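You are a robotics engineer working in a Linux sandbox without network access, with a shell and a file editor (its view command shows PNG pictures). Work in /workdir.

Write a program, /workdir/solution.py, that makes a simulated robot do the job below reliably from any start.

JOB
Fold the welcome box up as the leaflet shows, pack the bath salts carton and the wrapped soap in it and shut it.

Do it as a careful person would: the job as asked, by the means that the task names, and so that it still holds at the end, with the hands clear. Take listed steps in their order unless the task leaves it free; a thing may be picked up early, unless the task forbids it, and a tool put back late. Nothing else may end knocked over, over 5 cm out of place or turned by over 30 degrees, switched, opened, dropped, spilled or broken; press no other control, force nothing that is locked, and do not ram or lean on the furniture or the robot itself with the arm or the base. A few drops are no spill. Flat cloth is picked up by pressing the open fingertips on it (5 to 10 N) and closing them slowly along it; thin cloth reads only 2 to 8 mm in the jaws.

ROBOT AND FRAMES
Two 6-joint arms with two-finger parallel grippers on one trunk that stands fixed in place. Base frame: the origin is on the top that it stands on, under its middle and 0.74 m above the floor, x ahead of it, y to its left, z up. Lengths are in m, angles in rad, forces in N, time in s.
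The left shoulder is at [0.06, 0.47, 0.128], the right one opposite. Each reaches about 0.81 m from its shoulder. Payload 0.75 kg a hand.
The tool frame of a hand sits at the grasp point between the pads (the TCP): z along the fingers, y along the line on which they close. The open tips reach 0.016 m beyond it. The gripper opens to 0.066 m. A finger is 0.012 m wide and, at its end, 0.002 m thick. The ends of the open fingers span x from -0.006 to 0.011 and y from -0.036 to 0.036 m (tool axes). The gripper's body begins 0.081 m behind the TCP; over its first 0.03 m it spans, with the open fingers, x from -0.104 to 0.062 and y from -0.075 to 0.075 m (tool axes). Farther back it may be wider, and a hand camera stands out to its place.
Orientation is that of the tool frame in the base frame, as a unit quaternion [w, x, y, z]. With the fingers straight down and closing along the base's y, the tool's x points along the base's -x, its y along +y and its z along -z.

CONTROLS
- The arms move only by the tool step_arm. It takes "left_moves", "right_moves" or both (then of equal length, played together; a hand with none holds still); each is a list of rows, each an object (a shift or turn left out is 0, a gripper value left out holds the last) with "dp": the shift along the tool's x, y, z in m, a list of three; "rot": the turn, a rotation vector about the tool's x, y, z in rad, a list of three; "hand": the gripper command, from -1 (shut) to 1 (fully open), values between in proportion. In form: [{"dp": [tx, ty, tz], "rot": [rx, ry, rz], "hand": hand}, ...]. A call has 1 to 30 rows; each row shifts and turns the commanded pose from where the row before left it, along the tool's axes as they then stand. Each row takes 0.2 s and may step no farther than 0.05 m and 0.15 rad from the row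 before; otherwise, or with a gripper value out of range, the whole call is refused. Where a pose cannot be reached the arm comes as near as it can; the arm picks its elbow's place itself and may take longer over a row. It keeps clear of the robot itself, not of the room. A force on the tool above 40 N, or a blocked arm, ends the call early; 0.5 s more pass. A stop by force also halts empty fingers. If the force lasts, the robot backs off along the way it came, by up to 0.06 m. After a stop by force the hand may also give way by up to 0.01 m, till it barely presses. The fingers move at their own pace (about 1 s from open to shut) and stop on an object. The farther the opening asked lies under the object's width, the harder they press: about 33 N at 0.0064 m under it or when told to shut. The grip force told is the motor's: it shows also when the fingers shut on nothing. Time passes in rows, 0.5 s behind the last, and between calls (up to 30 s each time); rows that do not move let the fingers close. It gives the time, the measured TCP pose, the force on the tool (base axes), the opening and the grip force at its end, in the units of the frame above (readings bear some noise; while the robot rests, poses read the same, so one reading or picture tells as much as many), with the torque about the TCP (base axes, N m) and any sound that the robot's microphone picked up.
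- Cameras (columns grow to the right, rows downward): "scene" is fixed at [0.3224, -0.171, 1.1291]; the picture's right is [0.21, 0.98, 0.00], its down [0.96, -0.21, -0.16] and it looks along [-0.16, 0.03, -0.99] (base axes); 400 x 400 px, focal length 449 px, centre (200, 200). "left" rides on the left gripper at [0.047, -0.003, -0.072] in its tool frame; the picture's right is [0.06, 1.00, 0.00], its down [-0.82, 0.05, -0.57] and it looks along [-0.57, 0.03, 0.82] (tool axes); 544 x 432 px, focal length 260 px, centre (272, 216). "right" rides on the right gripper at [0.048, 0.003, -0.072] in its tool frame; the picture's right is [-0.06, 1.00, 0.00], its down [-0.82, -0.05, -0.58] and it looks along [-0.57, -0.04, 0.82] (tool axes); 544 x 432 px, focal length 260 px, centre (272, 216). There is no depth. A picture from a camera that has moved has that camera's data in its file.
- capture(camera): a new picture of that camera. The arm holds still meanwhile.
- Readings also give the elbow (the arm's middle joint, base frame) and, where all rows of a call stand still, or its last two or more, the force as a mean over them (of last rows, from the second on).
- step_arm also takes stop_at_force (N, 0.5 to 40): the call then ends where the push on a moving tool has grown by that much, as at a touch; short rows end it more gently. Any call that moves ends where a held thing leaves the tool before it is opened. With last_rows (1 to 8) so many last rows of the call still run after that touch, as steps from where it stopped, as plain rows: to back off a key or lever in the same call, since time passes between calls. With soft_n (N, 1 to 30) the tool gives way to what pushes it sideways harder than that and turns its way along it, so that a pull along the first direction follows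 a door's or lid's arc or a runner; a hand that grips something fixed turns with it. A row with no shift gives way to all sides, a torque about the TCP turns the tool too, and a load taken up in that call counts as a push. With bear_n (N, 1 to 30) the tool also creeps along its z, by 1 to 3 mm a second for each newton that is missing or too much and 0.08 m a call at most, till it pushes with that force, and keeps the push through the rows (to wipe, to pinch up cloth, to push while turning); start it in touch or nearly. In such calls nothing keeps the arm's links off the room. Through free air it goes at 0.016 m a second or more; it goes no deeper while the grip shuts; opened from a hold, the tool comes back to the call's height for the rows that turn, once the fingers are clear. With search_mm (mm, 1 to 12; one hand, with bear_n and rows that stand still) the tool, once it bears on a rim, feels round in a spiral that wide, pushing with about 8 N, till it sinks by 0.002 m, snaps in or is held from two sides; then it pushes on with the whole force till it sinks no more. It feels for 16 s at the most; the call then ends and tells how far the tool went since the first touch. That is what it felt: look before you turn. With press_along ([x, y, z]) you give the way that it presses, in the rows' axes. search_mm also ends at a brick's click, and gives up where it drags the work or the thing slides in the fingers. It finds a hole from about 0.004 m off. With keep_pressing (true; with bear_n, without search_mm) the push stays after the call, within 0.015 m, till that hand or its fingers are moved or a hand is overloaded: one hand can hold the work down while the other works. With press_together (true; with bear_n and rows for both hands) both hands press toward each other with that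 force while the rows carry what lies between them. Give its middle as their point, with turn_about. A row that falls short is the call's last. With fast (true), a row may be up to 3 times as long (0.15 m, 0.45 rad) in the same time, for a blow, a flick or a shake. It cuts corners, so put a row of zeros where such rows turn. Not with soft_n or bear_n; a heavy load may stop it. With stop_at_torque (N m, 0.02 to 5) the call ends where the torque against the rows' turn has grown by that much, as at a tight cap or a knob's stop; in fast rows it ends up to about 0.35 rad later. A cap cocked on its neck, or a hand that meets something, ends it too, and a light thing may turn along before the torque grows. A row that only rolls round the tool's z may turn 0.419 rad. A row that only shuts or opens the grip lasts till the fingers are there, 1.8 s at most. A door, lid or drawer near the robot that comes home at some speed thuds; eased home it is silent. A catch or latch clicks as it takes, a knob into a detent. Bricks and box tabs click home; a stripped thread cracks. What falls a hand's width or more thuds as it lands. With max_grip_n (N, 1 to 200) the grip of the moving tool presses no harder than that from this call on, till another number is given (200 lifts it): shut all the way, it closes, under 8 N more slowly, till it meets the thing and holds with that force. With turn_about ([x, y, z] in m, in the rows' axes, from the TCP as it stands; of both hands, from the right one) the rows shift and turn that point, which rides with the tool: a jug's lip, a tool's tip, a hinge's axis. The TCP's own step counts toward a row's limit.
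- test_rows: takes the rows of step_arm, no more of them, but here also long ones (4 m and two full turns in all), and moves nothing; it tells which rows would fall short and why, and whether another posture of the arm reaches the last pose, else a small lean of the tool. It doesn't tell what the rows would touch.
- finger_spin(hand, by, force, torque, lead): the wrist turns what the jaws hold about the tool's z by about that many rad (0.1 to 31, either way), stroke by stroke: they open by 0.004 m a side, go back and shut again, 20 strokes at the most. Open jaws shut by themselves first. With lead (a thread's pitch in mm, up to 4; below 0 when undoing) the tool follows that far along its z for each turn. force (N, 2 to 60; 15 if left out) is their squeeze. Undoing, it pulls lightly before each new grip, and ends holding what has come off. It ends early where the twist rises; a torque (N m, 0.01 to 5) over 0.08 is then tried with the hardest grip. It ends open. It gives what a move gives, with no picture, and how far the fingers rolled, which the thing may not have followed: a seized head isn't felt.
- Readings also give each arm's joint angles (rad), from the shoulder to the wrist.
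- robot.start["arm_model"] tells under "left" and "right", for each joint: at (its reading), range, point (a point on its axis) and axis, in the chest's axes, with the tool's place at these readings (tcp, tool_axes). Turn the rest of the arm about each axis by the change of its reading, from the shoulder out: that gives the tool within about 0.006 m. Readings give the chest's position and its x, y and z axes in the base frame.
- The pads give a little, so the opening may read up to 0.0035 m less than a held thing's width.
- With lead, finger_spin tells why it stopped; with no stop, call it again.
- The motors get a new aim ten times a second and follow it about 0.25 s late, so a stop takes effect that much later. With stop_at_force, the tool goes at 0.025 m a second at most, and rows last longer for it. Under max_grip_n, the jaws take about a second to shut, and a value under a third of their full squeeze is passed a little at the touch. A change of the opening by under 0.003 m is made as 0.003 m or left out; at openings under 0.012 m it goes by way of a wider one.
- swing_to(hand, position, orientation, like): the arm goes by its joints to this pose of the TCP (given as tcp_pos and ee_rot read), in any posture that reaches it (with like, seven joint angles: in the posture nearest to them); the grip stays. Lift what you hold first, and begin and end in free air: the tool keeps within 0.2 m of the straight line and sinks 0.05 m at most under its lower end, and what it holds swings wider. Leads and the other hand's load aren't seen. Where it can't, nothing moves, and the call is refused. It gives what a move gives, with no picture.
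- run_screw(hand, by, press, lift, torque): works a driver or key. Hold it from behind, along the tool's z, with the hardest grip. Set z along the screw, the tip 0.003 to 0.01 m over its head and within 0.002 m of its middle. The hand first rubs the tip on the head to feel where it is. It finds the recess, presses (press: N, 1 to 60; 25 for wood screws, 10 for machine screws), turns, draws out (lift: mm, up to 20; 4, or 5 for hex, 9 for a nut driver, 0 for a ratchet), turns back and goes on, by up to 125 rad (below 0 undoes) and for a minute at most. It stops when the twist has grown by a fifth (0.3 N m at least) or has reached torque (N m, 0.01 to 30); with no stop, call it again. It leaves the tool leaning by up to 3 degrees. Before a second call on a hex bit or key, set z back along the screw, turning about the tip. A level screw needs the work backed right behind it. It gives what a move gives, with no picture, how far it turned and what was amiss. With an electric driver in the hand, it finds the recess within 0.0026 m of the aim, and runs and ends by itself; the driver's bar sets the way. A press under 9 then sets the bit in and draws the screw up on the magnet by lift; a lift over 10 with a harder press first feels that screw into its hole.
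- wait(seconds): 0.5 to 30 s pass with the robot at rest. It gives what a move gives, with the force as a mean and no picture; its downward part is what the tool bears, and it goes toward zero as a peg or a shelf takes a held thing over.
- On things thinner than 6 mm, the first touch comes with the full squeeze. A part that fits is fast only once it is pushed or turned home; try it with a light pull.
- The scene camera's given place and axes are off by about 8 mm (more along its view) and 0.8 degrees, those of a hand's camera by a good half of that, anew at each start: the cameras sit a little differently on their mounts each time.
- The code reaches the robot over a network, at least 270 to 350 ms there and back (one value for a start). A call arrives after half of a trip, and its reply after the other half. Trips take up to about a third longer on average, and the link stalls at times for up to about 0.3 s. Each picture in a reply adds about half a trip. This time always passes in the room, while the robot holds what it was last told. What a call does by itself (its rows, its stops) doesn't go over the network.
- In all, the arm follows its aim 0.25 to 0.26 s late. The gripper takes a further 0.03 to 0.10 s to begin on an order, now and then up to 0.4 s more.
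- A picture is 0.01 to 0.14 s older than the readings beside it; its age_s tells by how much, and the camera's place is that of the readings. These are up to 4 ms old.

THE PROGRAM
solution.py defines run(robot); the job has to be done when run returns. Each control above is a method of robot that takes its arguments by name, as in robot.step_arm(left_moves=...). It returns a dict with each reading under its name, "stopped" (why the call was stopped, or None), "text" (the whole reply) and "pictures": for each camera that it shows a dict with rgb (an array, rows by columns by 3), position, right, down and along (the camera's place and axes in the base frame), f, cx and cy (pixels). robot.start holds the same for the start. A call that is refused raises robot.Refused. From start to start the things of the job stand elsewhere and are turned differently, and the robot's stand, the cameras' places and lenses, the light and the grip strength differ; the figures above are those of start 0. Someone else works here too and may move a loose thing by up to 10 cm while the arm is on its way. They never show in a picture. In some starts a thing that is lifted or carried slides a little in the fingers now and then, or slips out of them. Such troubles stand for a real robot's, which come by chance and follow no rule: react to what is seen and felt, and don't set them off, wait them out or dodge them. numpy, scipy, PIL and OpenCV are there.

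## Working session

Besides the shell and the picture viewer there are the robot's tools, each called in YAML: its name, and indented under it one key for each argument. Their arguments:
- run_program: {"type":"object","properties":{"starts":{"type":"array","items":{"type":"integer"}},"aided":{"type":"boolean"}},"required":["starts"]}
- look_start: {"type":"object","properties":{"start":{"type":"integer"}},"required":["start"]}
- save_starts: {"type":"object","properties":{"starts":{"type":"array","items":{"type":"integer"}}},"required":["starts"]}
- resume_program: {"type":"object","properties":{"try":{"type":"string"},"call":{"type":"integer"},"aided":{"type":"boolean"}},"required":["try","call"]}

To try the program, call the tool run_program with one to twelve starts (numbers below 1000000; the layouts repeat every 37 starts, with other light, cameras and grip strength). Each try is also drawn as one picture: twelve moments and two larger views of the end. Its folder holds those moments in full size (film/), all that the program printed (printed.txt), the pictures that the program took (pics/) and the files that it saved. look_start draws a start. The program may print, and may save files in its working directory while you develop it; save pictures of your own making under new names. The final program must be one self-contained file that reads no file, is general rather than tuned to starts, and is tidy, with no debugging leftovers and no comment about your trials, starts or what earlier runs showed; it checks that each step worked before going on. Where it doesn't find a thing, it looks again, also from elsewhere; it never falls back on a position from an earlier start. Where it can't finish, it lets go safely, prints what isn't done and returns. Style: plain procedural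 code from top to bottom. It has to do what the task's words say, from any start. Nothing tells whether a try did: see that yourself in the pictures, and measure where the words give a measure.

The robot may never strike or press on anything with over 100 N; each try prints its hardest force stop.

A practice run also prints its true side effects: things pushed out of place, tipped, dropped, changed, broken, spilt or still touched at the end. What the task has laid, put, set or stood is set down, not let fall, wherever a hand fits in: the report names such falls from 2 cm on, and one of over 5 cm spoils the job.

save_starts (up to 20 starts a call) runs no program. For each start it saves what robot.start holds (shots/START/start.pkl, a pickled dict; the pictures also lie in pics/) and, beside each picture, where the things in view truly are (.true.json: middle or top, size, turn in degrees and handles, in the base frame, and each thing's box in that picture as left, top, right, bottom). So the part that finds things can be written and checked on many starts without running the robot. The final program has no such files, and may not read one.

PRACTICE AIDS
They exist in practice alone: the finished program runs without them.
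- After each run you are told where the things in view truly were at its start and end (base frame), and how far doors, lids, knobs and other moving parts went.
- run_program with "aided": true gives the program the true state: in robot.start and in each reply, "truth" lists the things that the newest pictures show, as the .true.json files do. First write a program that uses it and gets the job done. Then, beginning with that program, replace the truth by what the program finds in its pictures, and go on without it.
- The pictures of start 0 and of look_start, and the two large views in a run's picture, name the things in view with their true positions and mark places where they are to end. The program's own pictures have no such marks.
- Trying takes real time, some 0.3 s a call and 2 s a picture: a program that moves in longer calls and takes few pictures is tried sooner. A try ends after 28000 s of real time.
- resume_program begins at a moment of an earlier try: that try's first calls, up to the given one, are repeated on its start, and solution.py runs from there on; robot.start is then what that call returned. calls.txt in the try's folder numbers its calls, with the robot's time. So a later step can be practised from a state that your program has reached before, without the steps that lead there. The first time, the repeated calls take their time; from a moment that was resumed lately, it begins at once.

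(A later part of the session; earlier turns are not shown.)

run_program:
  starts: [296,297,298,299,301,302,303,304,305,306,307,308]

```text
start 296: the program ran to its end; ended at 1170 s after 716 calls; force stops 0; side effects: none; picture: runs/089_start296/film.png
truly, at the start (base frame, m): welcome box middle [0.183, -0.03, 0.001], turned 121.0 degrees; bath salts carton middle [0.207, -0.296, 0.009], turned -178.0 degrees; welcome box inside top [0.18, -0.032, 0.002], turned 121.0 degrees; wrapped soap middle [0.03, -0.296, 0.009], turned -167.0 degrees; welcome box left inner wall middle [0.272, -0.181, 0.001], turned to 0.0 degrees (shut 90.0, open 0.0); welcome box left wall top middle [0.257, -0.155, 0.001], turned to 0.0 degrees (shut 90.0, open 0.0); welcome box left back ear middle [0.167, -0.165, 0.001], turned to 0.0 degrees (shut 90.0, open 0.0); welcome box left outer wall middle [0.241, -0.129, 0.001], turned to -0.0 degrees (shut 90.0, open 0.0); welcome box left lid wing middle [0.087, -0.201, 0.001], turned to 0.0 degrees (shut 90.0, open 0.0); welcome box left front ear middle [0.309, -0.081, 0.001], turned to -0.0 degrees (shut 90.0, open 0.0)
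truly, at the end (base frame, m): welcome box middle [0.261, 0.004, 0.001], turned 95.0 degrees; welcome box right wall top middle [0.253, 0.087, 0.058], turned to 87.7 degrees (shut 90.0, open 0.0); welcome box left wall top middle [0.268, -0.08, 0.058], turned to 87.5 degrees (shut 90.0, open 0.0); welcome box right outer wall middle [0.253, 0.089, 0.03], turned to 89.6 degrees (shut 90.0, open 0.0); welcome box right lid wing middle [0.255, 0.078, 0.035], turned to 98.3 degrees (shut 90.0, open 0.0); welcome box right inner wall middle [0.254, 0.084, 0.03], turned to 92.2 degrees (shut 90.0, open 0.0); welcome box left outer wall middle [0.269, -0.082, 0.03], turned to 89.5 degrees (shut 90.0, open 0.0); welcome box left lid wing middle [0.269, -0.07, 0.035], turned to 99.2 degrees (shut 90.0, open 0.0); welcome box left inner wall middle [0.268, -0.077, 0.03], turned to 92.2 degrees (shut 90.0, open 0.0); welcome box lid middle [0.261, 0.004, 0.056], turned to 91.0 degrees (shut 90.0, open 0.0); welcome box back wall middle [0.206, -0.001, 0.03], turned to 91.2 degrees (shut 90.0, open 0.0); welcome box front wall middle [0.317, 0.009, 0.029], turned to 89.3 degrees (shut 90.0, open 0.0)
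truly, parts that move: welcome box left inner wall turns from 90 (shut) to 0 (open) degrees: 0 at the start, 0 to 106.9 on the way, 92.2 at the end; welcome box left wall top turns from 90 (shut) to 0 (open) degrees: 0 at the start, 0 to 101.1 on the way, 87.5 at the end; welcome box left back ear turns from 90 (shut) to 0 (open) degrees: 0 at the start, -1.2 to 149.5 on the way, 89.5 at the end; welcome box left outer wall turns from 90 (shut) to 0 (open) degrees: -0 at the start, -0.1 to 90.5 on the way, 89.5 at the end; welcome box left lid wing turns from 90 (shut) to 0 (open) degrees: 0 at the start, 0 to 172 on the way, 99.2 at the end; welcome box left front ear turns from 90 (shut) to 0 (open) degrees: -0 at the start, -27.5 to 146.8 on the way, 89.5 at the end; welcome box right front ear turns from 90 (shut) to 0 (open) degrees: -0 at the start, -27.5 to 146.2 on the way, 89.5 at the end; welcome box right inner wall turns from 90 (shut) to 0 (open) degrees: 0 at the start, 0 to 106.7 on the way, 92.2 at the end
The box is folded, packed and shut.

start 297: the program ran to its end; ended at 1348 s after 843 calls; force stops 0; side effects: none; picture: runs/089_start297/film.png
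truly, at the start (base frame, m): welcome box middle [0.113, -0.15, 0.001], turned -110.0 degrees; bath salts carton middle [0.101, 0.134, 0.009], turned 103.0 degrees; welcome box inside top [0.117, -0.151, 0.002], turned -110.0 degrees; wrapped soap middle [0.412, 0.095, 0.009], turned -36.0 degrees; welcome box left lid wing middle [0.306, -0.114, 0.001], turned to 0.0 degrees (shut 90.0, open 0.0); welcome box left back ear middle [0.228, -0.076, 0.001], turned to 0.0 degrees (shut 90.0, open 0.0); welcome box left inner wall middle [0.172, 0.016, 0.001], turned to 0.0 degrees (shut 90.0, open 0.0); guest shampoo miniature middle [0.44, 0.25, 0.028], turned 171.0 degrees; welcome box left wall top middle [0.162, -0.013, 0.001], turned to 0.0 degrees (shut 90.0, open 0.0); welcome box tuck flap middle [0.346, -0.233, 0.001], turned to -0.0 degrees (shut 90.0, open 0.0); welcome box right lid wing middle [0.239, -0.3, 0.001], turned to 0.0 degrees (shut 90.0, open 0.0); welcome box lid middle [0.271, -0.206, 0.001], turned to -0.0 degrees (shut 90.0, open 0.0); welcome box left outer wall middle [0.152, -0.042, 0.001], turned to -0.0 degrees (shut 90.0, open 0.0); leaflet middle [0.524, -0.191, 0.133], turned -85.0 degrees; welcome box back wall middle [0.193, -0.178, 0.001], turned to -0.0 degrees (shut 90.0, open 0.0); welcome box right back ear middle [0.155, -0.279, 0.001], turned to 0.0 degrees (shut 90.0, open 0.0)
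truly, at the end (base frame, m): welcome box right wall top middle [0.191, -0.092, 0.058], turned to 88.9 degrees (shut 90.0, open 0.0); welcome box left wall top middle [0.194, 0.076, 0.058], turned to 88.1 degrees (shut 90.0, open 0.0); welcome box right outer wall middle [0.191, -0.094, 0.03], turned to 89.5 degrees (shut 90.0, open 0.0); welcome box right lid wing middle [0.191, -0.082, 0.035], turned to 98.1 degrees (shut 90.0, open 0.0); welcome box right inner wall middle [0.192, -0.089, 0.03], turned to 90.7 degrees (shut 90.0, open 0.0); welcome box left outer wall middle [0.194, 0.078, 0.03], turned to 89.6 degrees (shut 90.0, open 0.0); welcome box left lid wing middle [0.193, 0.067, 0.035], turned to 98.4 degrees (shut 90.0, open 0.0); welcome box left inner wall middle [0.194, 0.073, 0.03], turned to 91.8 degrees (shut 90.0, open 0.0); guest shampoo miniature middle [0.44, 0.25, 0.028], turned 171.0 degrees; welcome box lid middle [0.193, -0.008, 0.056], turned to 90.9 degrees (shut 90.0, open 0.0); leaflet middle [0.524, -0.191, 0.133], turned -85.0 degrees; welcome box back wall middle [0.248, -0.009, 0.03], turned to 91.2 degrees (shut 90.0, open 0.0); welcome box front wall middle [0.136, -0.007, 0.029], turned to 89.2 degrees (shut 90.0, open 0.0); welcome box tuck flap middle [0.138, -0.007, 0.028], turned to 88.6 degrees (shut 90.0, open 0.0)
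truly, parts that move: welcome box left lid wing turns from 90 (shut) to 0 (open) degrees: 0 at the start, -5.1 to 170.7 on the way, 98.4 at the end; welcome box left back ear turns from 90 (shut) to 0 (open) degrees: 0 at the start, 0 to 146.7 on the way, 89.5 at the end; welcome box left inner wall turns from 90 (shut) to 0 (open) degrees: 0 at the start, -0.1 to 107.4 on the way, 91.8 at the end; welcome box left wall top turns from 90 (shut) to 0 (open) degrees: 0 at the start, -0.1 to 101.8 on the way, 88.1 at the end; welcome box tuck flap turns from 90 (shut) to 0 (open) degrees: -0 at the start, -5.1 to 121.6 on the way, 88.6 at the end; welcome box right lid wing turns from 90 (shut) to 0 (open) degrees: 0 at the start, -0.5 to 170.1 on the way, 98.1 at the end; welcome box lid turns from 90 (shut) to 0 (open) degrees: -0 at the start, -28.1 to 90.9 on the way, 90.9 at the end; welcome box left outer wall turns from 90 (shut) to 0 (open) degrees: -0 at the start, -0.3 to 90.5 on the way, 89.6 at the end
bath salts carton packed: stopped in row 28 (left hand): the held thing left the tool; the commanded pose is now the measured one
The box is folded, packed and shut.

start 298: the program ran to its end; ended at 1228 s after 769 calls; force stops 6, the hardest at 45 N; side effects: none; picture: runs/089_start298/film.png
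truly, at the start (base frame, m): welcome box middle [0.056, -0.204, 0.001], turned -58.0 degrees; bath salts carton middle [0.2, 0.104, 0.009], turned 129.0 degrees; welcome box inside top [0.059, -0.202, 0.002], turned -58.0 degrees; wrapped soap middle [0.361, 0.076, 0.009], turned 6.0 degrees; welcome box tuck flap middle [0.266, -0.073, 0.001], turned to -0.0 degrees (shut 90.0, open 0.0); welcome box left lid wing middle [0.147, -0.031, 0.001], turned to 0.0 degrees (shut 90.0, open 0.0); welcome box lid middle [0.198, -0.115, 0.001], turned to -0.0 degrees (shut 90.0, open 0.0); welcome box right inner wall middle [0.149, -0.353, 0.001], turned to 0.0 degrees (shut 90.0, open 0.0); welcome box right wall top middle [0.133, -0.327, 0.001], turned to 0.0 degrees (shut 90.0, open 0.0); welcome box right back ear middle [0.184, -0.252, 0.001], turned to 0.0 degrees (shut 90.0, open 0.0); welcome box right outer wall middle [0.117, -0.301, 0.001], turned to -0.0 degrees (shut 90.0, open 0.0); welcome box right lid wing middle [0.252, -0.198, 0.001], turned to 0.0 degrees (shut 90.0, open 0.0); welcome box back wall middle [0.128, -0.159, 0.001], turned to -0.0 degrees (shut 90.0, open 0.0); leaflet middle [0.495, -0.205, 0.133], turned -102.0 degrees; welcome box left back ear middle [0.069, -0.069, 0.001], turned to 0.0 degrees (shut 90.0, open 0.0); welcome box right front ear middle [0.043, -0.34, 0.001], turned to -0.0 degrees (shut 90.0, open 0.0)
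truly, at the end (base frame, m): welcome box middle [0.195, -0.005, 0.001], turned -93.0 degrees; bath salts carton middle [0.335, 0.216, 0.009], turned 127.0 degrees; welcome box inside top [0.199, -0.005, 0.002], turned -93.0 degrees; wrapped soap middle [0.306, 0.18, 0.021], turned 0.0 degrees; welcome box right lid wing middle [0.258, -0.108, 0.113], turned to 0.0 degrees (shut 90.0, open 0.0); welcome box left lid wing middle [0.271, 0.089, 0.113], turned to -1.3 degrees (shut 90.0, open 0.0); welcome box tuck flap middle [0.281, -0.01, 0.19], turned to -0.0 degrees (shut 90.0, open 0.0); welcome box right wall top middle [0.19, -0.089, 0.058], turned to 88.4 degrees (shut 90.0, open 0.0); welcome box left wall top middle [0.2, 0.079, 0.058], turned to 89.0 degrees (shut 90.0, open 0.0); welcome box lid middle [0.264, -0.009, 0.112], turned to -11.2 degrees (shut 90.0, open 0.0); welcome box right outer wall middle [0.19, -0.091, 0.03], turned to 89.6 degrees (shut 90.0, open 0.0); welcome box right inner wall middle [0.19, -0.086, 0.03], turned to 92.0 degrees (shut 90.0, open 0.0); welcome box left outer wall middle [0.201, 0.081, 0.03], turned to 89.6 degrees (shut 90.0, open 0.0); welcome box left inner wall middle [0.2, 0.076, 0.03], turned to 91.5 degrees (shut 90.0, open 0.0); welcome box left back ear middle [0.232, 0.076, 0.028], turned to 89.5 degrees (shut 90.0, open 0.0); leaflet middle [0.495, -0.205, 0.133], turned -102.0 degrees
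truly, parts that move: welcome box tuck flap turns from 90 (shut) to 0 (open) degrees: -0 at the start, -0 to -0 on the way, -0 at the end; welcome box left lid wing turns from 90 (shut) to 0 (open) degrees: 0 at the start, -3.9 to 0.8 on the way, -1.3 at the end; welcome box lid turns from 90 (shut) to 0 (open) degrees: -0 at the start, -26 to 4.1 on the way, -11.2 at the end; welcome box right inner wall turns from 90 (shut) to 0 (open) degrees: 0 at the start, -7.2 to 96 on the way, 92 at the end; welcome box right wall top turns from 90 (shut) to 0 (open) degrees: 0 at the start, -7.9 to 101.7 on the way, 88.4 at the end; welcome box right back ear turns from 90 (shut) to 0 (open) degrees: 0 at the start, -0.2 to 149.7 on the way, 89.5 at the end; welcome box right outer wall turns from 90 (shut) to 0 (open) degrees: -0 at the start, -20.4 to 90.5 on the way, 89.6 at the end; welcome box right lid wing turns from 90 (shut) to 0 (open) degrees: 0 at the start, 0 to 0.9 on the way, 0 at the end
front wall up: stopped in row 11 (left hand): the held thing left the tool; the commanded pose is now the measured one
bath salts carton packed: the left hand came down on the bath salts carton
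bath salts carton packed: stopped in row 5 (left hand): the force on the tool passed its limit at 44 N (the readings are from after the stop); the commanded pose is now the measured one
bath salts carton packed: stopped in row 5 (left hand): the force on the tool passed its limit at 43 N (the readings are from after the stop); the commanded pose is now the measured one
bath salts carton packed: stopped in row 5 (left hand): the force on the tool passed its limit at 43 N (the readings are from after the stop); the commanded pose is now the measured one
bath salts carton packed: stopped in row 5 (left hand): the force on the tool passed its limit at 43 N (the readings are from after the stop); the commanded pose is now the measured one
bath salts carton packed: stopped in row 5 (left hand): the force on the tool passed its limit at 45 N (the readings are from after the stop); the commanded pose is now the measured one
bath salts carton packed: stopped in row 5 (left hand): the force on the tool passed its limit at 45 N (the readings are from after the stop); the commanded pose is now the measured one
Giving up: the step 'bath salts carton packed' keeps failing.
Not done: packing the bath salts carton, packing the wrapped soap, shutting the box.

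start 299: the program ran to its end; ended at 1419 s after 835 calls; force stops 0; side effects: none; picture: runs/089_start299/film.png
truly, at the start (base frame, m): welcome box middle [0.038, -0.194, 0.001], turned -115.0 degrees; bath salts carton middle [0.212, 0.24, 0.009], turned -174.0 degrees; welcome box inside top [0.042, -0.196, 0.002], turned -115.0 degrees; wrapped soap middle [0.324, 0.088, 0.009], turned 144.0 degrees; welcome box left inner wall middle [0.113, -0.035, 0.001], turned to 0.0 degrees (shut 90.0, open 0.0); welcome box left back ear middle [0.159, -0.132, 0.001], turned to 0.0 degrees (shut 90.0, open 0.0); welcome box left lid wing middle [0.234, -0.177, 0.001], turned to 0.0 degrees (shut 90.0, open 0.0); welcome box left wall top middle [0.1, -0.063, 0.001], turned to 0.0 degrees (shut 90.0, open 0.0); welcome box left outer wall middle [0.087, -0.091, 0.001], turned to -0.0 degrees (shut 90.0, open 0.0); leaflet middle [0.499, -0.213, 0.133], turned -85.0 degrees; welcome box tuck flap middle [0.263, -0.3, 0.001], turned to -0.0 degrees (shut 90.0, open 0.0); guest shampoo miniature middle [0.44, 0.25, 0.028], turned 171.0 degrees; welcome box lid middle [0.19, -0.266, 0.001], turned to -0.0 degrees (shut 90.0, open 0.0); welcome box left front ear middle [0.009, -0.061, 0.001], turned to -0.0 degrees (shut 90.0, open 0.0); welcome box right lid wing middle [0.15, -0.356, 0.001], turned to 0.0 degrees (shut 90.0, open 0.0); welcome box back wall middle [0.115, -0.23, 0.001], turned to -0.0 degrees (shut 90.0, open 0.0)
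truly, at the end (base frame, m): welcome box middle [0.193, -0.005, 0.001], turned -94.0 degrees; welcome box right wall top middle [0.187, -0.088, 0.058], turned to 89.4 degrees (shut 90.0, open 0.0); welcome box left wall top middle [0.199, 0.079, 0.058], turned to 90.0 degrees (shut 90.0, open 0.0); welcome box right outer wall middle [0.187, -0.09, 0.03], turned to 89.5 degrees (shut 90.0, open 0.0); welcome box right lid wing middle [0.187, -0.079, 0.035], turned to 98.6 degrees (shut 90.0, open 0.0); welcome box right inner wall middle [0.187, -0.085, 0.03], turned to 90.1 degrees (shut 90.0, open 0.0); welcome box left outer wall middle [0.2, 0.081, 0.03], turned to 89.5 degrees (shut 90.0, open 0.0); welcome box left lid wing middle [0.198, 0.07, 0.035], turned to 97.4 degrees (shut 90.0, open 0.0); welcome box left inner wall middle [0.199, 0.076, 0.03], turned to 89.9 degrees (shut 90.0, open 0.0); leaflet middle [0.499, -0.213, 0.133], turned -85.0 degrees; guest shampoo miniature middle [0.44, 0.25, 0.028], turned 171.0 degrees; welcome box lid middle [0.193, -0.005, 0.056], turned to 91.1 degrees (shut 90.0, open 0.0); welcome box back wall middle [0.248, -0.009, 0.03], turned to 91.0 degrees (shut 90.0, open 0.0); welcome box front wall middle [0.137, 0.0, 0.029], turned to 89.4 degrees (shut 90.0, open 0.0)
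truly, parts that move: welcome box left inner wall turns from 90 (shut) to 0 (open) degrees: 0 at the start, 0 to 95.5 on the way, 89.9 at the end; welcome box left back ear turns from 90 (shut) to 0 (open) degrees: 0 at the start, 0 to 147.3 on the way, 89.5 at the end; welcome box left lid wing turns from 90 (shut) to 0 (open) degrees: 0 at the start, -3.8 to 169.2 on the way, 97.4 at the end; welcome box left wall top turns from 90 (shut) to 0 (open) degrees: 0 at the start, -0.1 to 103.5 on the way, 90 at the end; welcome box left outer wall turns from 90 (shut) to 0 (open) degrees: -0 at the start, -0.2 to 90.4 on the way, 89.5 at the end; welcome box tuck flap turns from 90 (shut) to 0 (open) degrees: -0 at the start, -0.1 to 120.3 on the way, 88.4 at the end; welcome box lid turns from 90 (shut) to 0 (open) degrees: -0 at the start, -23.9 to 91.2 on the way, 91.1 at the end; welcome box left front ear turns from 90 (shut) to 0 (open) degrees: -0 at the start, -32 to 145.9 on the way, 89.5 at the end
front wall up: the left hand missed the bath salts carton
The box is folded, packed and shut.

start 301: the program ran to its end; ended at 1317 s after 786 calls; force stops 0; side effects: none; picture: runs/089_start301/film.png
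truly, at the start (base frame, m): welcome box middle [0.076, -0.2, 0.001], turned -105.0 degrees; bath salts carton middle [0.246, 0.149, 0.009], turned -151.0 degrees; welcome box inside top [0.08, -0.201, 0.002], turned -105.0 degrees; wrapped soap middle [0.343, 0.001, 0.009], turned -108.0 degrees; welcome box right lid wing middle [0.214, -0.34, 0.001], turned to 0.0 degrees (shut 90.0, open 0.0); welcome box tuck flap middle [0.315, -0.265, 0.001], turned to -0.0 degrees (shut 90.0, open 0.0); guest shampoo miniature middle [0.44, 0.25, 0.028], turned 171.0 degrees; welcome box lid middle [0.238, -0.244, 0.001], turned to -0.0 degrees (shut 90.0, open 0.0); welcome box right back ear middle [0.128, -0.326, 0.001], turned to 0.0 degrees (shut 90.0, open 0.0); leaflet middle [0.529, -0.168, 0.133], turned -90.0 degrees; welcome box back wall middle [0.158, -0.222, 0.001], turned to -0.0 degrees (shut 90.0, open 0.0); welcome box left lid wing middle [0.265, -0.149, 0.001], turned to 0.0 degrees (shut 90.0, open 0.0); welcome box right wall top middle [0.038, -0.34, 0.001], turned to 0.0 degrees (shut 90.0, open 0.0); welcome box right inner wall middle [0.03, -0.37, 0.001], turned to 0.0 degrees (shut 90.0, open 0.0); welcome box right outer wall middle [0.046, -0.311, 0.001], turned to -0.0 degrees (shut 90.0, open 0.0)
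truly, at the end (base frame, m): welcome box right wall top middle [0.193, -0.086, 0.058], turned to 88.3 degrees (shut 90.0, open 0.0); welcome box left wall top middle [0.201, 0.081, 0.058], turned to 88.6 degrees (shut 90.0, open 0.0); welcome box right outer wall middle [0.193, -0.088, 0.03], turned to 89.5 degrees (shut 90.0, open 0.0); welcome box right lid wing middle [0.192, -0.077, 0.035], turned to 98.3 degrees (shut 90.0, open 0.0); welcome box right inner wall middle [0.193, -0.083, 0.03], turned to 91.5 degrees (shut 90.0, open 0.0); welcome box left outer wall middle [0.201, 0.084, 0.03], turned to 89.6 degrees (shut 90.0, open 0.0); welcome box left lid wing middle [0.2, 0.072, 0.035], turned to 99.2 degrees (shut 90.0, open 0.0); welcome box left inner wall middle [0.201, 0.079, 0.03], turned to 91.3 degrees (shut 90.0, open 0.0); guest shampoo miniature middle [0.44, 0.25, 0.028], turned 171.0 degrees; welcome box lid middle [0.197, -0.002, 0.056], turned to 91.1 degrees (shut 90.0, open 0.0); leaflet middle [0.529, -0.168, 0.133], turned -90.0 degrees; welcome box back wall middle [0.252, -0.005, 0.03], turned to 91.0 degrees (shut 90.0, open 0.0); welcome box front wall middle [0.141, 0.001, 0.029], turned to 89.4 degrees (shut 90.0, open 0.0)
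truly, parts that move: welcome box right lid wing turns from 90 (shut) to 0 (open) degrees: 0 at the start, -0.7 to 169.9 on the way, 98.3 at the end; welcome box tuck flap turns from 90 (shut) to 0 (open) degrees: -0 at the start, -2.5 to 120.8 on the way, 88.5 at the end; welcome box lid turns from 90 (shut) to 0 (open) degrees: -0 at the start, -24.9 to 91.1 on the way, 91.1 at the end; welcome box right back ear turns from 90 (shut) to 0 (open) degrees: 0 at the start, -0.5 to 148.5 on the way, 89.5 at the end; welcome box back wall turns from 90 (shut) to 0 (open) degrees: -0 at the start, -0 to 141.1 on the way, 91 at the end; welcome box left lid wing turns from 90 (shut) to 0 (open) degrees: 0 at the start, 0 to 172 on the way, 99.2 at the end; welcome box right wall top turns from 90 (shut) to 0 (open) degrees: 0 at the start, -8.2 to 102.3 on the way, 88.3 at the end; welcome box right inner wall turns from 90 (shut) to 0 (open) degrees: 0 at the start, -7.5 to 107.6 on the way, 91.5 at the end
The box is folded, packed and shut.

start 302: the program ran to its end; ended at 1443 s after 832 calls; force stops 0; side effects: none; picture: runs/089_start302/film.png
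truly, at the start (base frame, m): welcome box middle [0.126, -0.129, 0.001], turned -76.0 degrees; bath salts carton middle [0.247, 0.272, 0.009], turned 2.0 degrees; welcome box inside top [0.13, -0.128, 0.002], turned -76.0 degrees; wrapped soap middle [0.353, 0.119, 0.009], turned -94.0 degrees; leaflet middle [0.501, -0.212, 0.133], turned -94.0 degrees; welcome box right lid wing middle [0.314, -0.185, 0.001], turned to 0.0 degrees (shut 90.0, open 0.0); welcome box tuck flap middle [0.367, -0.071, 0.001], turned to -0.0 degrees (shut 90.0, open 0.0); welcome box right back ear middle [0.232, -0.214, 0.001], turned to 0.0 degrees (shut 90.0, open 0.0); welcome box lid middle [0.289, -0.089, 0.001], turned to -0.0 degrees (shut 90.0, open 0.0); welcome box left lid wing middle [0.268, 0.007, 0.001], turned to 0.0 degrees (shut 90.0, open 0.0); welcome box back wall middle [0.208, -0.109, 0.001], turned to -0.0 degrees (shut 90.0, open 0.0); welcome box left back ear middle [0.181, -0.004, 0.001], turned to 0.0 degrees (shut 90.0, open 0.0); welcome box right outer wall middle [0.153, -0.24, 0.001], turned to -0.0 degrees (shut 90.0, open 0.0); welcome box right wall top middle [0.16, -0.27, 0.001], turned to 0.0 degrees (shut 90.0, open 0.0); welcome box right inner wall middle [0.167, -0.299, 0.001], turned to 0.0 degrees (shut 90.0, open 0.0); welcome box left inner wall middle [0.085, 0.042, 0.001], turned to 0.0 degrees (shut 90.0, open 0.0)
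truly, at the end (base frame, m): welcome box right wall top middle [0.183, -0.086, 0.058], turned to 87.7 degrees (shut 90.0, open 0.0); welcome box left wall top middle [0.186, 0.081, 0.058], turned to 89.1 degrees (shut 90.0, open 0.0); welcome box right outer wall middle [0.183, -0.088, 0.03], turned to 89.5 degrees (shut 90.0, open 0.0); welcome box left outer wall middle [0.186, 0.084, 0.03], turned to 89.6 degrees (shut 90.0, open 0.0); welcome box right lid wing middle [0.182, -0.076, 0.035], turned to 99.4 degrees (shut 90.0, open 0.0); welcome box right inner wall middle [0.183, -0.083, 0.03], turned to 91.8 degrees (shut 90.0, open 0.0); welcome box left lid wing middle [0.185, 0.072, 0.035], turned to 99.2 degrees (shut 90.0, open 0.0); welcome box left inner wall middle [0.186, 0.079, 0.03], turned to 90.8 degrees (shut 90.0, open 0.0); leaflet middle [0.501, -0.212, 0.133], turned -94.0 degrees; guest shampoo miniature middle [0.44, 0.3, 0.028], turned 171.0 degrees; welcome box lid middle [0.184, -0.002, 0.056], turned to 91.0 degrees (shut 90.0, open 0.0); welcome box back wall middle [0.24, -0.003, 0.03], turned to 91.2 degrees (shut 90.0, open 0.0); welcome box front wall middle [0.128, -0.001, 0.029], turned to 89.2 degrees (shut 90.0, open 0.0)
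truly, parts that move: welcome box right lid wing turns from 90 (shut) to 0 (open) degrees: 0 at the start, -0.5 to 172 on the way, 99.4 at the end; welcome box tuck flap turns from 90 (shut) to 0 (open) degrees: -0 at the start, -7.6 to 120.5 on the way, 88.6 at the end; welcome box right back ear turns from 90 (shut) to 0 (open) degrees: 0 at the start, -0.3 to 151.7 on the way, 89.5 at the end; welcome box lid turns from 90 (shut) to 0 (open) degrees: -0 at the start, -23.4 to 91 on the way, 91 at the end; welcome box left lid wing turns from 90 (shut) to 0 (open) degrees: 0 at the start, -3.5 to 172 on the way, 99.2 at the end; welcome box back wall turns from 90 (shut) to 0 (open) degrees: -0 at the start, -0.1 to 140.9 on the way, 91.2 at the end; welcome box left back ear turns from 90 (shut) to 0 (open) degrees: 0 at the start, 0 to 147.6 on the way, 89.5 at the end; welcome box right outer wall turns from 90 (shut) to 0 (open) degrees: -0 at the start, -20.2 to 90.5 on the way, 89.5 at the end
The box is folded, packed and shut.

start 303: the program ran to its end; ended at 1255 s after 745 calls; force stops 0; side effects: none; picture: runs/089_start303/film.png
truly, at the start (base frame, m): welcome box middle [0.226, 0.061, 0.001], turned 110.0 degrees; bath salts carton middle [0.197, -0.249, 0.009], turned -145.0 degrees; welcome box inside top [0.222, 0.06, 0.002], turned 110.0 degrees; wrapped soap middle [0.044, -0.158, 0.009], turned -22.0 degrees; welcome box front wall middle [0.305, 0.09, 0.001], turned to 0.0 degrees (shut 90.0, open 0.0); welcome box left front ear middle [0.341, -0.012, 0.001], turned to -0.0 degrees (shut 90.0, open 0.0); welcome box left outer wall middle [0.265, -0.047, 0.001], turned to -0.0 degrees (shut 90.0, open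 0.0); welcome box right front ear middle [0.267, 0.191, 0.001], turned to -0.0 degrees (shut 90.0, open 0.0); welcome box left wall top middle [0.276, -0.076, 0.001], turned to 0.0 degrees (shut 90.0, open 0.0); welcome box left inner wall middle [0.286, -0.104, 0.001], turned to 0.0 degrees (shut 90.0, open 0.0); welcome box right outer wall middle [0.187, 0.168, 0.001], turned to -0.0 degrees (shut 90.0, open 0.0); welcome box back wall middle [0.146, 0.032, 0.001], turned to -0.0 degrees (shut 90.0, open 0.0); welcome box right wall top middle [0.176, 0.197, 0.001], turned to 0.0 degrees (shut 90.0, open 0.0); welcome box left back ear middle [0.185, -0.069, 0.001], turned to 0.0 degrees (shut 90.0, open 0.0); welcome box right inner wall middle [0.166, 0.226, 0.001], turned to 0.0 degrees (shut 90.0, open 0.0); welcome box right back ear middle [0.111, 0.134, 0.001], turned to 0.0 degrees (shut 90.0, open 0.0)
truly, at the end (base frame, m): welcome box middle [0.268, -0.013, 0.001], turned 90.0 degrees; welcome box left wall top middle [0.267, -0.096, 0.058], turned to 88.1 degrees (shut 90.0, open 0.0); welcome box right wall top middle [0.268, 0.071, 0.058], turned to 88.5 degrees (shut 90.0, open 0.0); welcome box left outer wall middle [0.267, -0.099, 0.03], turned to 89.5 degrees (shut 90.0, open 0.0); welcome box left lid wing middle [0.268, -0.087, 0.035], turned to 97.9 degrees (shut 90.0, open 0.0); welcome box left inner wall middle [0.267, -0.094, 0.03], turned to 91.3 degrees (shut 90.0, open 0.0); welcome box right outer wall middle [0.268, 0.073, 0.03], turned to 89.6 degrees (shut 90.0, open 0.0); welcome box right lid wing middle [0.269, 0.062, 0.035], turned to 98.2 degrees (shut 90.0, open 0.0); welcome box right inner wall middle [0.268, 0.069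, 0.03], turned to 91.5 degrees (shut 90.0, open 0.0); welcome box lid middle [0.268, -0.013, 0.056], turned to 91.0 degrees (shut 90.0, open 0.0); welcome box back wall middle [0.212, -0.012, 0.03], turned to 91.1 degrees (shut 90.0, open 0.0); welcome box front wall middle [0.324, -0.013, 0.029], turned to 89.3 degrees (shut 90.0, open 0.0)
truly, parts that move: welcome box front wall turns from 90 (shut) to 0 (open) degrees: 0 at the start, -28.2 to 152.9 on the way, 89.3 at the end; welcome box left front ear turns from 90 (shut) to 0 (open) degrees: -0 at the start, -27.5 to 146.5 on the way, 89.5 at the end; welcome box left outer wall turns from 90 (shut) to 0 (open) degrees: -0 at the start, -11.7 to 90.5 on the way, 89.5 at the end; welcome box right front ear turns from 90 (shut) to 0 (open) degrees: -0 at the start, -27.5 to 146.7 on the way, 89.5 at the end; welcome box left wall top turns from 90 (shut) to 0 (open) degrees: 0 at the start, 0 to 102.6 on the way, 88.1 at the end; welcome box left inner wall turns from 90 (shut) to 0 (open) degrees: 0 at the start, -0.1 to 95.8 on the way, 91.3 at the end; welcome box right outer wall turns from 90 (shut) to 0 (open) degrees: -0 at the start, -1.4 to 90.4 on the way, 89.6 at the end; welcome box back wall turns from 90 (shut) to 0 (open) degrees: -0 at the start, -0.2 to 140.9 on the way, 91.1 at the end
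The box is folded, packed and shut.

start 304: the program ran to its end; ended at 1360 s after 832 calls; force stops 0; side effects: none; picture: runs/089_start304/film.png
truly, at the start (base frame, m): welcome box middle [0.133, -0.23, 0.001], turned -61.0 degrees; bath salts carton middle [0.155, 0.139, 0.009], turned -76.0 degrees; welcome box inside top [0.137, -0.228, 0.002], turned -61.0 degrees; wrapped soap middle [0.292, 0.096, 0.009], turned -1.0 degrees; welcome box right inner wall middle [0.218, -0.384, 0.001], turned to 0.0 degrees (shut 90.0, open 0.0); welcome box right wall top middle [0.204, -0.357, 0.001], turned to 0.0 degrees (shut 90.0, open 0.0); welcome box right outer wall middle [0.189, -0.33, 0.001], turned to -0.0 degrees (shut 90.0, open 0.0); welcome box right back ear middle [0.258, -0.285, 0.001], turned to 0.0 degrees (shut 90.0, open 0.0); welcome box right front ear middle [0.113, -0.365, 0.001], turned to -0.0 degrees (shut 90.0, open 0.0); welcome box right lid wing middle [0.33, -0.235, 0.001], turned to 0.0 degrees (shut 90.0, open 0.0); guest shampoo miniature middle [0.44, 0.25, 0.028], turned 171.0 degrees; welcome box back wall middle [0.208, -0.189, 0.001], turned to -0.0 degrees (shut 90.0, open 0.0); welcome box lid middle [0.28, -0.149, 0.001], turned to -0.0 degrees (shut 90.0, open 0.0); welcome box front wall middle [0.06, -0.271, 0.001], turned to 0.0 degrees (shut 90.0, open 0.0); welcome box tuck flap middle [0.351, -0.11, 0.001], turned to -0.0 degrees (shut 90.0, open 0.0); leaflet middle [0.518, -0.125, 0.133], turned -86.0 degrees
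truly, at the end (base frame, m): welcome box right wall top middle [0.178, -0.086, 0.058], turned to 88.3 degrees (shut 90.0, open 0.0); welcome box left wall top middle [0.182, 0.081, 0.058], turned to 89.3 degrees (shut 90.0, open 0.0); welcome box right outer wall middle [0.178, -0.088, 0.03], turned to 89.5 degrees (shut 90.0, open 0.0); welcome box left outer wall middle [0.182, 0.084, 0.03], turned to 89.5 degrees (shut 90.0, open 0.0); welcome box right lid wing middle [0.177, -0.077, 0.035], turned to 98.1 degrees (shut 90.0, open 0.0); welcome box right inner wall middle [0.178, -0.084, 0.03], turned to 91.4 degrees (shut 90.0, open 0.0); welcome box left lid wing middle [0.181, 0.072, 0.035], turned to 97.4 degrees (shut 90.0, open 0.0); welcome box left inner wall middle [0.182, 0.079, 0.03], turned to 90.5 degrees (shut 90.0, open 0.0); guest shampoo miniature middle [0.44, 0.25, 0.028], turned 171.0 degrees; welcome box lid middle [0.18, -0.002, 0.056], turned to 91.0 degrees (shut 90.0, open 0.0); welcome box back wall middle [0.235, -0.004, 0.03], turned to 91.2 degrees (shut 90.0, open 0.0); welcome box front wall middle [0.124, -0.001, 0.029], turned to 89.2 degrees (shut 90.0, open 0.0); leaflet middle [0.518, -0.125, 0.133], turned -86.0 degrees
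truly, parts that move: welcome box right inner wall turns from 90 (shut) to 0 (open) degrees: 0 at the start, -7.4 to 109.4 on the way, 91.4 at the end; welcome box right wall top turns from 90 (shut) to 0 (open) degrees: 0 at the start, -8.1 to 102 on the way, 88.3 at the end; welcome box right outer wall turns from 90 (shut) to 0 (open) degrees: -0 at the start, -20.4 to 90.5 on the way, 89.5 at the end; welcome box right back ear turns from 90 (shut) to 0 (open) degrees: 0 at the start, -0.3 to 152.7 on the way, 89.5 at the end; welcome box right front ear turns from 90 (shut) to 0 (open) degrees: -0 at the start, -37.9 to 145.1 on the way, 89.5 at the end; welcome box right lid wing turns from 90 (shut) to 0 (open) degrees: 0 at the start, -0.5 to 170.1 on the way, 98.1 at the end; welcome box back wall turns from 90 (shut) to 0 (open) degrees: -0 at the start, -0.2 to 141.1 on the way, 91.2 at the end; welcome box lid turns from 90 (shut) to 0 (open) degrees: -0 at the start, -24.9 to 91 on the way, 91 at the end
The box is folded, packed and shut.

start 305: the program ran to its end; ended at 1279 s after 752 calls; force stops 0; side effects: none; picture: runs/089_start305/film.png
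truly, at the start (base frame, m): welcome box middle [0.236, 0.016, 0.001], turned 90.0 degrees; bath salts carton middle [0.262, -0.17, 0.011], turned -15.0 degrees; welcome box inside top [0.232, 0.016, 0.002], turned 90.0 degrees; wrapped soap middle [0.053, -0.134, 0.01], turned 11.0 degrees; welcome box right front ear middle [0.319, 0.124, 0.001], turned to -0.0 degrees (shut 90.0, open 0.0); welcome box front wall middle [0.32, 0.016, 0.001], turned to 0.0 degrees (shut 90.0, open 0.0); welcome box right outer wall middle [0.236, 0.13, 0.001], turned to -0.0 degrees (shut 90.0, open 0.0); welcome box right wall top middle [0.236, 0.161, 0.001], turned to -0.0 degrees (shut 90.0, open 0.0); welcome box right inner wall middle [0.236, 0.191, 0.001], turned to -0.0 degrees (shut 90.0, open 0.0); welcome box left front ear middle [0.319, -0.092, 0.001], turned to -0.0 degrees (shut 90.0, open 0.0); welcome box right back ear middle [0.153, 0.124, 0.001], turned to 0.0 degrees (shut 90.0, open 0.0); welcome box back wall middle [0.151, 0.016, 0.001], turned to -0.0 degrees (shut 90.0, open 0.0); welcome box left outer wall middle [0.236, -0.099, 0.001], turned to -0.0 degrees (shut 90.0, open 0.0); welcome box left inner wall middle [0.236, -0.16, 0.001], turned to -0.0 degrees (shut 90.0, open 0.0); welcome box left wall top middle [0.236, -0.129, 0.001], turned to -0.0 degrees (shut 90.0, open 0.0); welcome box left back ear middle [0.153, -0.092, 0.001], turned to 0.0 degrees (shut 90.0, open 0.0)
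truly, at the end (base frame, m): welcome box left wall top middle [0.264, -0.091, 0.058], turned to 88.5 degrees (shut 90.0, open 0.0); welcome box right wall top middle [0.255, 0.077, 0.058], turned to 88.8 degrees (shut 90.0, open 0.0); welcome box left outer wall middle [0.264, -0.093, 0.03], turned to 89.5 degrees (shut 90.0, open 0.0); welcome box left lid wing middle [0.264, -0.081, 0.035], turned to 98.4 degrees (shut 90.0, open 0.0); welcome box left inner wall middle [0.264, -0.088, 0.03], turned to 91.0 degrees (shut 90.0, open 0.0); welcome box right outer wall middle [0.254, 0.079, 0.03], turned to 89.5 degrees (shut 90.0, open 0.0); welcome box right lid wing middle [0.256, 0.068, 0.035], turned to 97.4 degrees (shut 90.0, open 0.0); welcome box right inner wall middle [0.255, 0.074, 0.03], turned to 91.0 degrees (shut 90.0, open 0.0); welcome box lid middle [0.259, -0.007, 0.056], turned to 91.1 degrees (shut 90.0, open 0.0); welcome box back wall middle [0.204, -0.01, 0.03], turned to 91.0 degrees (shut 90.0, open 0.0); welcome box front wall middle [0.316, -0.004, 0.029], turned to 89.4 degrees (shut 90.0, open 0.0); guest shampoo miniature middle [-0.09, -0.3, 0.028], turned -9.0 degrees
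truly, parts that move: welcome box right front ear turns from 90 (shut) to 0 (open) degrees: -0 at the start, -23.6 to 145.8 on the way, 89.5 at the end; welcome box front wall turns from 90 (shut) to 0 (open) degrees: 0 at the start, -28.4 to 151 on the way, 89.4 at the end; welcome box right outer wall turns from 90 (shut) to 0 (open) degrees: -0 at the start, -1 to 90.4 on the way, 89.5 at the end; welcome box right wall top turns from 90 (shut) to 0 (open) degrees: -0 at the start, -0 to 101.2 on the way, 88.8 at the end; welcome box right inner wall turns from 90 (shut) to 0 (open) degrees: -0 at the start, -0 to 96.8 on the way, 91 at the end; welcome box left front ear turns from 90 (shut) to 0 (open) degrees: -0 at the start, -23.6 to 146.3 on the way, 89.5 at the end; welcome box right back ear turns from 90 (shut) to 0 (open) degrees: 0 at the start, -0.3 to 146.1 on the way, 89.5 at the end; welcome box back wall turns from 90 (shut) to 0 (open) degrees: -0 at the start, -0.1 to 142.3 on the way, 91 at the end
The box is folded, packed and shut.

start 306: the program ran to its end; ended at 1558 s after 976 calls; force stops 0; side effects: none; picture: runs/089_start306/film.png
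truly, at the start (base frame, m): welcome box middle [0.158, -0.121, 0.001], turned -127.0 degrees; bath salts carton middle [0.195, 0.097, 0.009], turned -86.0 degrees; welcome box inside top [0.161, -0.124, 0.002], turned -127.0 degrees; wrapped soap middle [0.298, 0.106, 0.009], turned 136.0 degrees; welcome box tuck flap middle [0.355, -0.271, 0.001], turned to -0.0 degrees (shut 90.0, open 0.0); welcome box lid middle [0.292, -0.223, 0.001], turned to -0.0 degrees (shut 90.0, open 0.0); welcome box left lid wing middle [0.352, -0.145, 0.001], turned to 0.0 degrees (shut 90.0, open 0.0); welcome box left inner wall middle [0.263, 0.019, 0.001], turned to 0.0 degrees (shut 90.0, open 0.0); leaflet middle [0.521, -0.087, 0.133], turned -88.0 degrees; welcome box left wall top middle [0.245, -0.005, 0.001], turned to 0.0 degrees (shut 90.0, open 0.0); welcome box back wall middle [0.225, -0.172, 0.001], turned to -0.0 degrees (shut 90.0, open 0.0); welcome box left back ear middle [0.289, -0.085, 0.001], turned to 0.0 degrees (shut 90.0, open 0.0); welcome box left outer wall middle [0.227, -0.03, 0.001], turned to -0.0 degrees (shut 90.0, open 0.0); welcome box right lid wing middle [0.233, -0.302, 0.001], turned to 0.0 degrees (shut 90.0, open 0.0); guest shampoo miniature middle [0.44, 0.25, 0.028], turned 171.0 degrees; welcome box left front ear middle [0.157, 0.015, 0.001], turned to -0.0 degrees (shut 90.0, open 0.0)
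truly, at the end (base frame, m): welcome box middle [0.178, 0.002, 0.001], turned -88.0 degrees; welcome box right wall top middle [0.18, -0.082, 0.058], turned to 88.2 degrees (shut 90.0, open 0.0); welcome box left wall top middle [0.175, 0.086, 0.058], turned to 88.9 degrees (shut 90.0, open 0.0); welcome box right outer wall middle [0.18, -0.084, 0.03], turned to 89.5 degrees (shut 90.0, open 0.0); welcome box left outer wall middle [0.175, 0.088, 0.03], turned to 89.6 degrees (shut 90.0, open 0.0); welcome box right lid wing middle [0.179, -0.073, 0.035], turned to 98.1 degrees (shut 90.0, open 0.0); welcome box right inner wall middle [0.18, -0.079, 0.03], turned to 91.5 degrees (shut 90.0, open 0.0); welcome box left lid wing middle [0.175, 0.076, 0.035], turned to 98.6 degrees (shut 90.0, open 0.0); welcome box left inner wall middle [0.176, 0.083, 0.03], turned to 91.0 degrees (shut 90.0, open 0.0); guest shampoo miniature middle [0.44, 0.25, 0.028], turned 171.0 degrees; welcome box lid middle [0.178, 0.002, 0.056], turned to 91.0 degrees (shut 90.0, open 0.0); welcome box back wall middle [0.233, 0.004, 0.03], turned to 91.2 degrees (shut 90.0, open 0.0); welcome box front wall middle [0.122, 0.0, 0.029], turned to 89.2 degrees (shut 90.0, open 0.0); welcome box tuck flap middle [0.124, 0.0, 0.028], turned to 88.6 degrees (shut 90.0, open 0.0); leaflet middle [0.521, -0.087, 0.133], turned -88.0 degrees
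truly, parts that move: welcome box tuck flap turns from 90 (shut) to 0 (open) degrees: -0 at the start, -1.4 to 120.6 on the way, 88.6 at the end; welcome box lid turns from 90 (shut) to 0 (open) degrees: -0 at the start, -27.6 to 91 on the way, 91 at the end; welcome box left lid wing turns from 90 (shut) to 0 (open) degrees: 0 at the start, -1.4 to 170.6 on the way, 98.6 at the end; welcome box left inner wall turns from 90 (shut) to 0 (open) degrees: 0 at the start, 0 to 96.4 on the way, 91 at the end; welcome box left wall top turns from 90 (shut) to 0 (open) degrees: 0 at the start, 0 to 102.8 on the way, 88.9 at the end; welcome box back wall turns from 90 (shut) to 0 (open) degrees: -0 at the start, -0.3 to 140.8 on the way, 91.2 at the end; welcome box left back ear turns from 90 (shut) to 0 (open) degrees: 0 at the start, 0 to 146 on the way, 89.5 at the end; welcome box left outer wall turns from 90 (shut) to 0 (open) degrees: -0 at the start, -1 to 90.5 on the way, 89.6 at the end
bath salts carton packed: the left hand missed the bath salts carton
wrapped soap packed: the left hand came down on the wrapped soap
wrapped soap packed: no room to pick up the wrapped soap
The box is folded, packed and shut.

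start 307: the program ran to its end; ended at 1339 s after 828 calls; force stops 0; side effects: none; picture: runs/089_start307/film.png
truly, at the start (base frame, m): welcome box middle [0.079, -0.207, 0.001], turned -118.0 degrees; bath salts carton middle [0.186, 0.243, 0.009], turned -24.0 degrees; welcome box inside top [0.082, -0.209, 0.002], turned -118.0 degrees; wrapped soap middle [0.348, 0.073, 0.009], turned 5.0 degrees; welcome box left inner wall middle [0.162, -0.052, 0.001], turned to 0.0 degrees (shut 90.0, open 0.0); welcome box left wall top middle [0.148, -0.079, 0.001], turned to 0.0 degrees (shut 90.0, open 0.0); welcome box left back ear middle [0.203, -0.151, 0.001], turned to 0.0 degrees (shut 90.0, open 0.0); welcome box left outer wall middle [0.133, -0.106, 0.001], turned to -0.0 degrees (shut 90.0, open 0.0); welcome box left lid wing middle [0.275, -0.2, 0.001], turned to 0.0 degrees (shut 90.0, open 0.0); welcome box left front ear middle [0.057, -0.072, 0.001], turned to -0.0 degrees (shut 90.0, open 0.0); welcome box tuck flap middle [0.298, -0.324, 0.001], turned to -0.0 degrees (shut 90.0, open 0.0); leaflet middle [0.522, -0.223, 0.133], turned -86.0 degrees; welcome box lid middle [0.227, -0.286, 0.001], turned to -0.0 degrees (shut 90.0, open 0.0); welcome box back wall middle [0.153, -0.247, 0.001], turned to -0.0 degrees (shut 90.0, open 0.0); guest shampoo miniature middle [0.44, 0.25, 0.028], turned 171.0 degrees; welcome box right lid wing middle [0.182, -0.374, 0.001], turned to 0.0 degrees (shut 90.0, open 0.0)
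truly, at the end (base frame, m): welcome box middle [0.189, -0.002, 0.001], turned -90.0 degrees; welcome box right wall top middle [0.189, -0.085, 0.058], turned to 88.6 degrees (shut 90.0, open 0.0); welcome box left wall top middle [0.189, 0.082, 0.058], turned to 88.4 degrees (shut 90.0, open 0.0); welcome box right outer wall middle [0.189, -0.088, 0.03], turned to 89.5 degrees (shut 90.0, open 0.0); welcome box left outer wall middle [0.189, 0.084, 0.03], turned to 89.6 degrees (shut 90.0, open 0.0); welcome box right lid wing middle [0.188, -0.076, 0.035], turned to 98.7 degrees (shut 90.0, open 0.0); welcome box right inner wall middle [0.189, -0.083, 0.03], turned to 91.0 degrees (shut 90.0, open 0.0); welcome box left lid wing middle [0.188, 0.073, 0.035], turned to 98.9 degrees (shut 90.0, open 0.0); welcome box left inner wall middle [0.189, 0.08, 0.03], turned to 91.5 degrees (shut 90.0, open 0.0); guest shampoo miniature middle [0.44, 0.25, 0.028], turned 171.0 degrees; welcome box lid middle [0.189, -0.002, 0.056], turned to 91.0 degrees (shut 90.0, open 0.0); leaflet middle [0.522, -0.223, 0.133], turned -86.0 degrees; welcome box back wall middle [0.244, -0.002, 0.03], turned to 91.2 degrees (shut 90.0, open 0.0); welcome box front wall middle [0.133, -0.002, 0.029], turned to 89.2 degrees (shut 90.0, open 0.0)
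truly, parts that move: welcome box left inner wall turns from 90 (shut) to 0 (open) degrees: 0 at the start, -0.2 to 107.6 on the way, 91.5 at the end; welcome box left wall top turns from 90 (shut) to 0 (open) degrees: 0 at the start, -0.1 to 103.3 on the way, 88.4 at the end; welcome box left back ear turns from 90 (shut) to 0 (open) degrees: 0 at the start, 0 to 147.6 on the way, 89.5 at the end; welcome box left outer wall turns from 90 (shut) to 0 (open) degrees: -0 at the start, -0.1 to 90.5 on the way, 89.6 at the end; welcome box left lid wing turns from 90 (shut) to 0 (open) degrees: 0 at the start, -1 to 171 on the way, 98.9 at the end; welcome box left front ear turns from 90 (shut) to 0 (open) degrees: -0 at the start, -33 to 145.3 on the way, 89.5 at the end; welcome box tuck flap turns from 90 (shut) to 0 (open) degrees: -0 at the start, -0.6 to 121.8 on the way, 88.6 at the end; welcome box lid turns from 90 (shut) to 0 (open) degrees: -0 at the start, -28 to 91 on the way, 91 at the end
The box is folded, packed and shut.

start 308: the program ran to its end; ended at 1446 s after 886 calls; force stops 0; side effects: none; picture: runs/089_start308/film.png
truly, at the start (base frame, m): welcome box middle [0.215, 0.034, 0.001], turned 98.0 degrees; bath salts carton middle [0.115, -0.314, 0.009], turned -32.0 degrees; welcome box inside top [0.212, 0.034, 0.002], turned 98.0 degrees; wrapped soap middle [0.015, -0.176, 0.009], turned -127.0 degrees; welcome box left inner wall middle [0.24, -0.14, 0.001], turned to 0.0 degrees (shut 90.0, open 0.0); welcome box left wall top middle [0.236, -0.11, 0.001], turned to 0.0 degrees (shut 90.0, open 0.0); welcome box right inner wall middle [0.191, 0.208, 0.001], turned to 0.0 degrees (shut 90.0, open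 0.0); welcome box right front ear middle [0.283, 0.153, 0.001], turned to -0.0 degrees (shut 90.0, open 0.0); welcome box left front ear middle [0.313, -0.061, 0.001], turned to -0.0 degrees (shut 90.0, open 0.0); welcome box right wall top middle [0.195, 0.178, 0.001], turned to 0.0 degrees (shut 90.0, open 0.0); welcome box left outer wall middle [0.231, -0.079, 0.001], turned to -0.0 degrees (shut 90.0, open 0.0); welcome box right outer wall middle [0.2, 0.148, 0.001], turned to -0.0 degrees (shut 90.0, open 0.0); welcome box left back ear middle [0.148, -0.084, 0.001], turned to 0.0 degrees (shut 90.0, open 0.0)
truly, at the end (base frame, m): welcome box left wall top middle [0.266, -0.087, 0.058], turned to 88.6 degrees (shut 90.0, open 0.0); welcome box right wall top middle [0.256, 0.08, 0.058], turned to 88.0 degrees (shut 90.0, open 0.0); welcome box right outer wall middle [0.256, 0.082, 0.03], turned to 89.6 degrees (shut 90.0, open 0.0); welcome box left outer wall middle [0.266, -0.09, 0.03], turned to 89.5 degrees (shut 90.0, open 0.0); welcome box right lid wing middle [0.257, 0.071, 0.035], turned to 97.9 degrees (shut 90.0, open 0.0); welcome box left lid wing middle [0.266, -0.078, 0.035], turned to 99.2 degrees (shut 90.0, open 0.0); welcome box right inner wall middle [0.256, 0.077, 0.03], turned to 91.9 degrees (shut 90.0, open 0.0); welcome box left inner wall middle [0.266, -0.085, 0.03], turned to 90.7 degrees (shut 90.0, open 0.0); welcome box lid middle [0.261, -0.004, 0.056], turned to 91.1 degrees (shut 90.0, open 0.0); welcome box back wall middle [0.205, -0.007, 0.03], turned to 91.0 degrees (shut 90.0, open 0.0); welcome box front wall middle [0.317, 0.0, 0.029], turned to 89.3 degrees (shut 90.0, open 0.0)
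truly, parts that move: welcome box left inner wall turns from 90 (shut) to 0 (open) degrees: 0 at the start, 0 to 96.8 on the way, 90.7 at the end; welcome box left wall top turns from 90 (shut) to 0 (open) degrees: 0 at the start, -0.1 to 101 on the way, 88.6 at the end; welcome box right inner wall turns from 90 (shut) to 0 (open) degrees: 0 at the start, 0 to 107.8 on the way, 91.9 at the end; welcome box right front ear turns from 90 (shut) to 0 (open) degrees: -0 at the start, -27.1 to 145.9 on the way, 89.5 at the end; welcome box left front ear turns from 90 (shut) to 0 (open) degrees: -0 at the start, -27.1 to 146.1 on the way, 89.5 at the end; welcome box right wall top turns from 90 (shut) to 0 (open) degrees: 0 at the start, 0 to 100.8 on the way, 88 at the end; welcome box left outer wall turns from 90 (shut) to 0 (open) degrees: -0 at the start, -0.1 to 90.5 on the way, 89.5 at the end; welcome box right outer wall turns from 90 (shut) to 0 (open) degrees: -0 at the start, -3.4 to 90.4 on the way, 89.6 at the end
wrapped soap packed: the wrapped soap is no longer where it was
wrapped soap packed: the wrapped soap is no longer where it was
wrapped soap packed: the wrapped soap is no longer where it was
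wrapped soap packed: the wrapped soap is no longer where it was
wrapped soap packed: the wrapped soap is no longer where it was
wrapped soap packed: the wrapped soap is no longer where it was
The box is folded, packed and shut.
```

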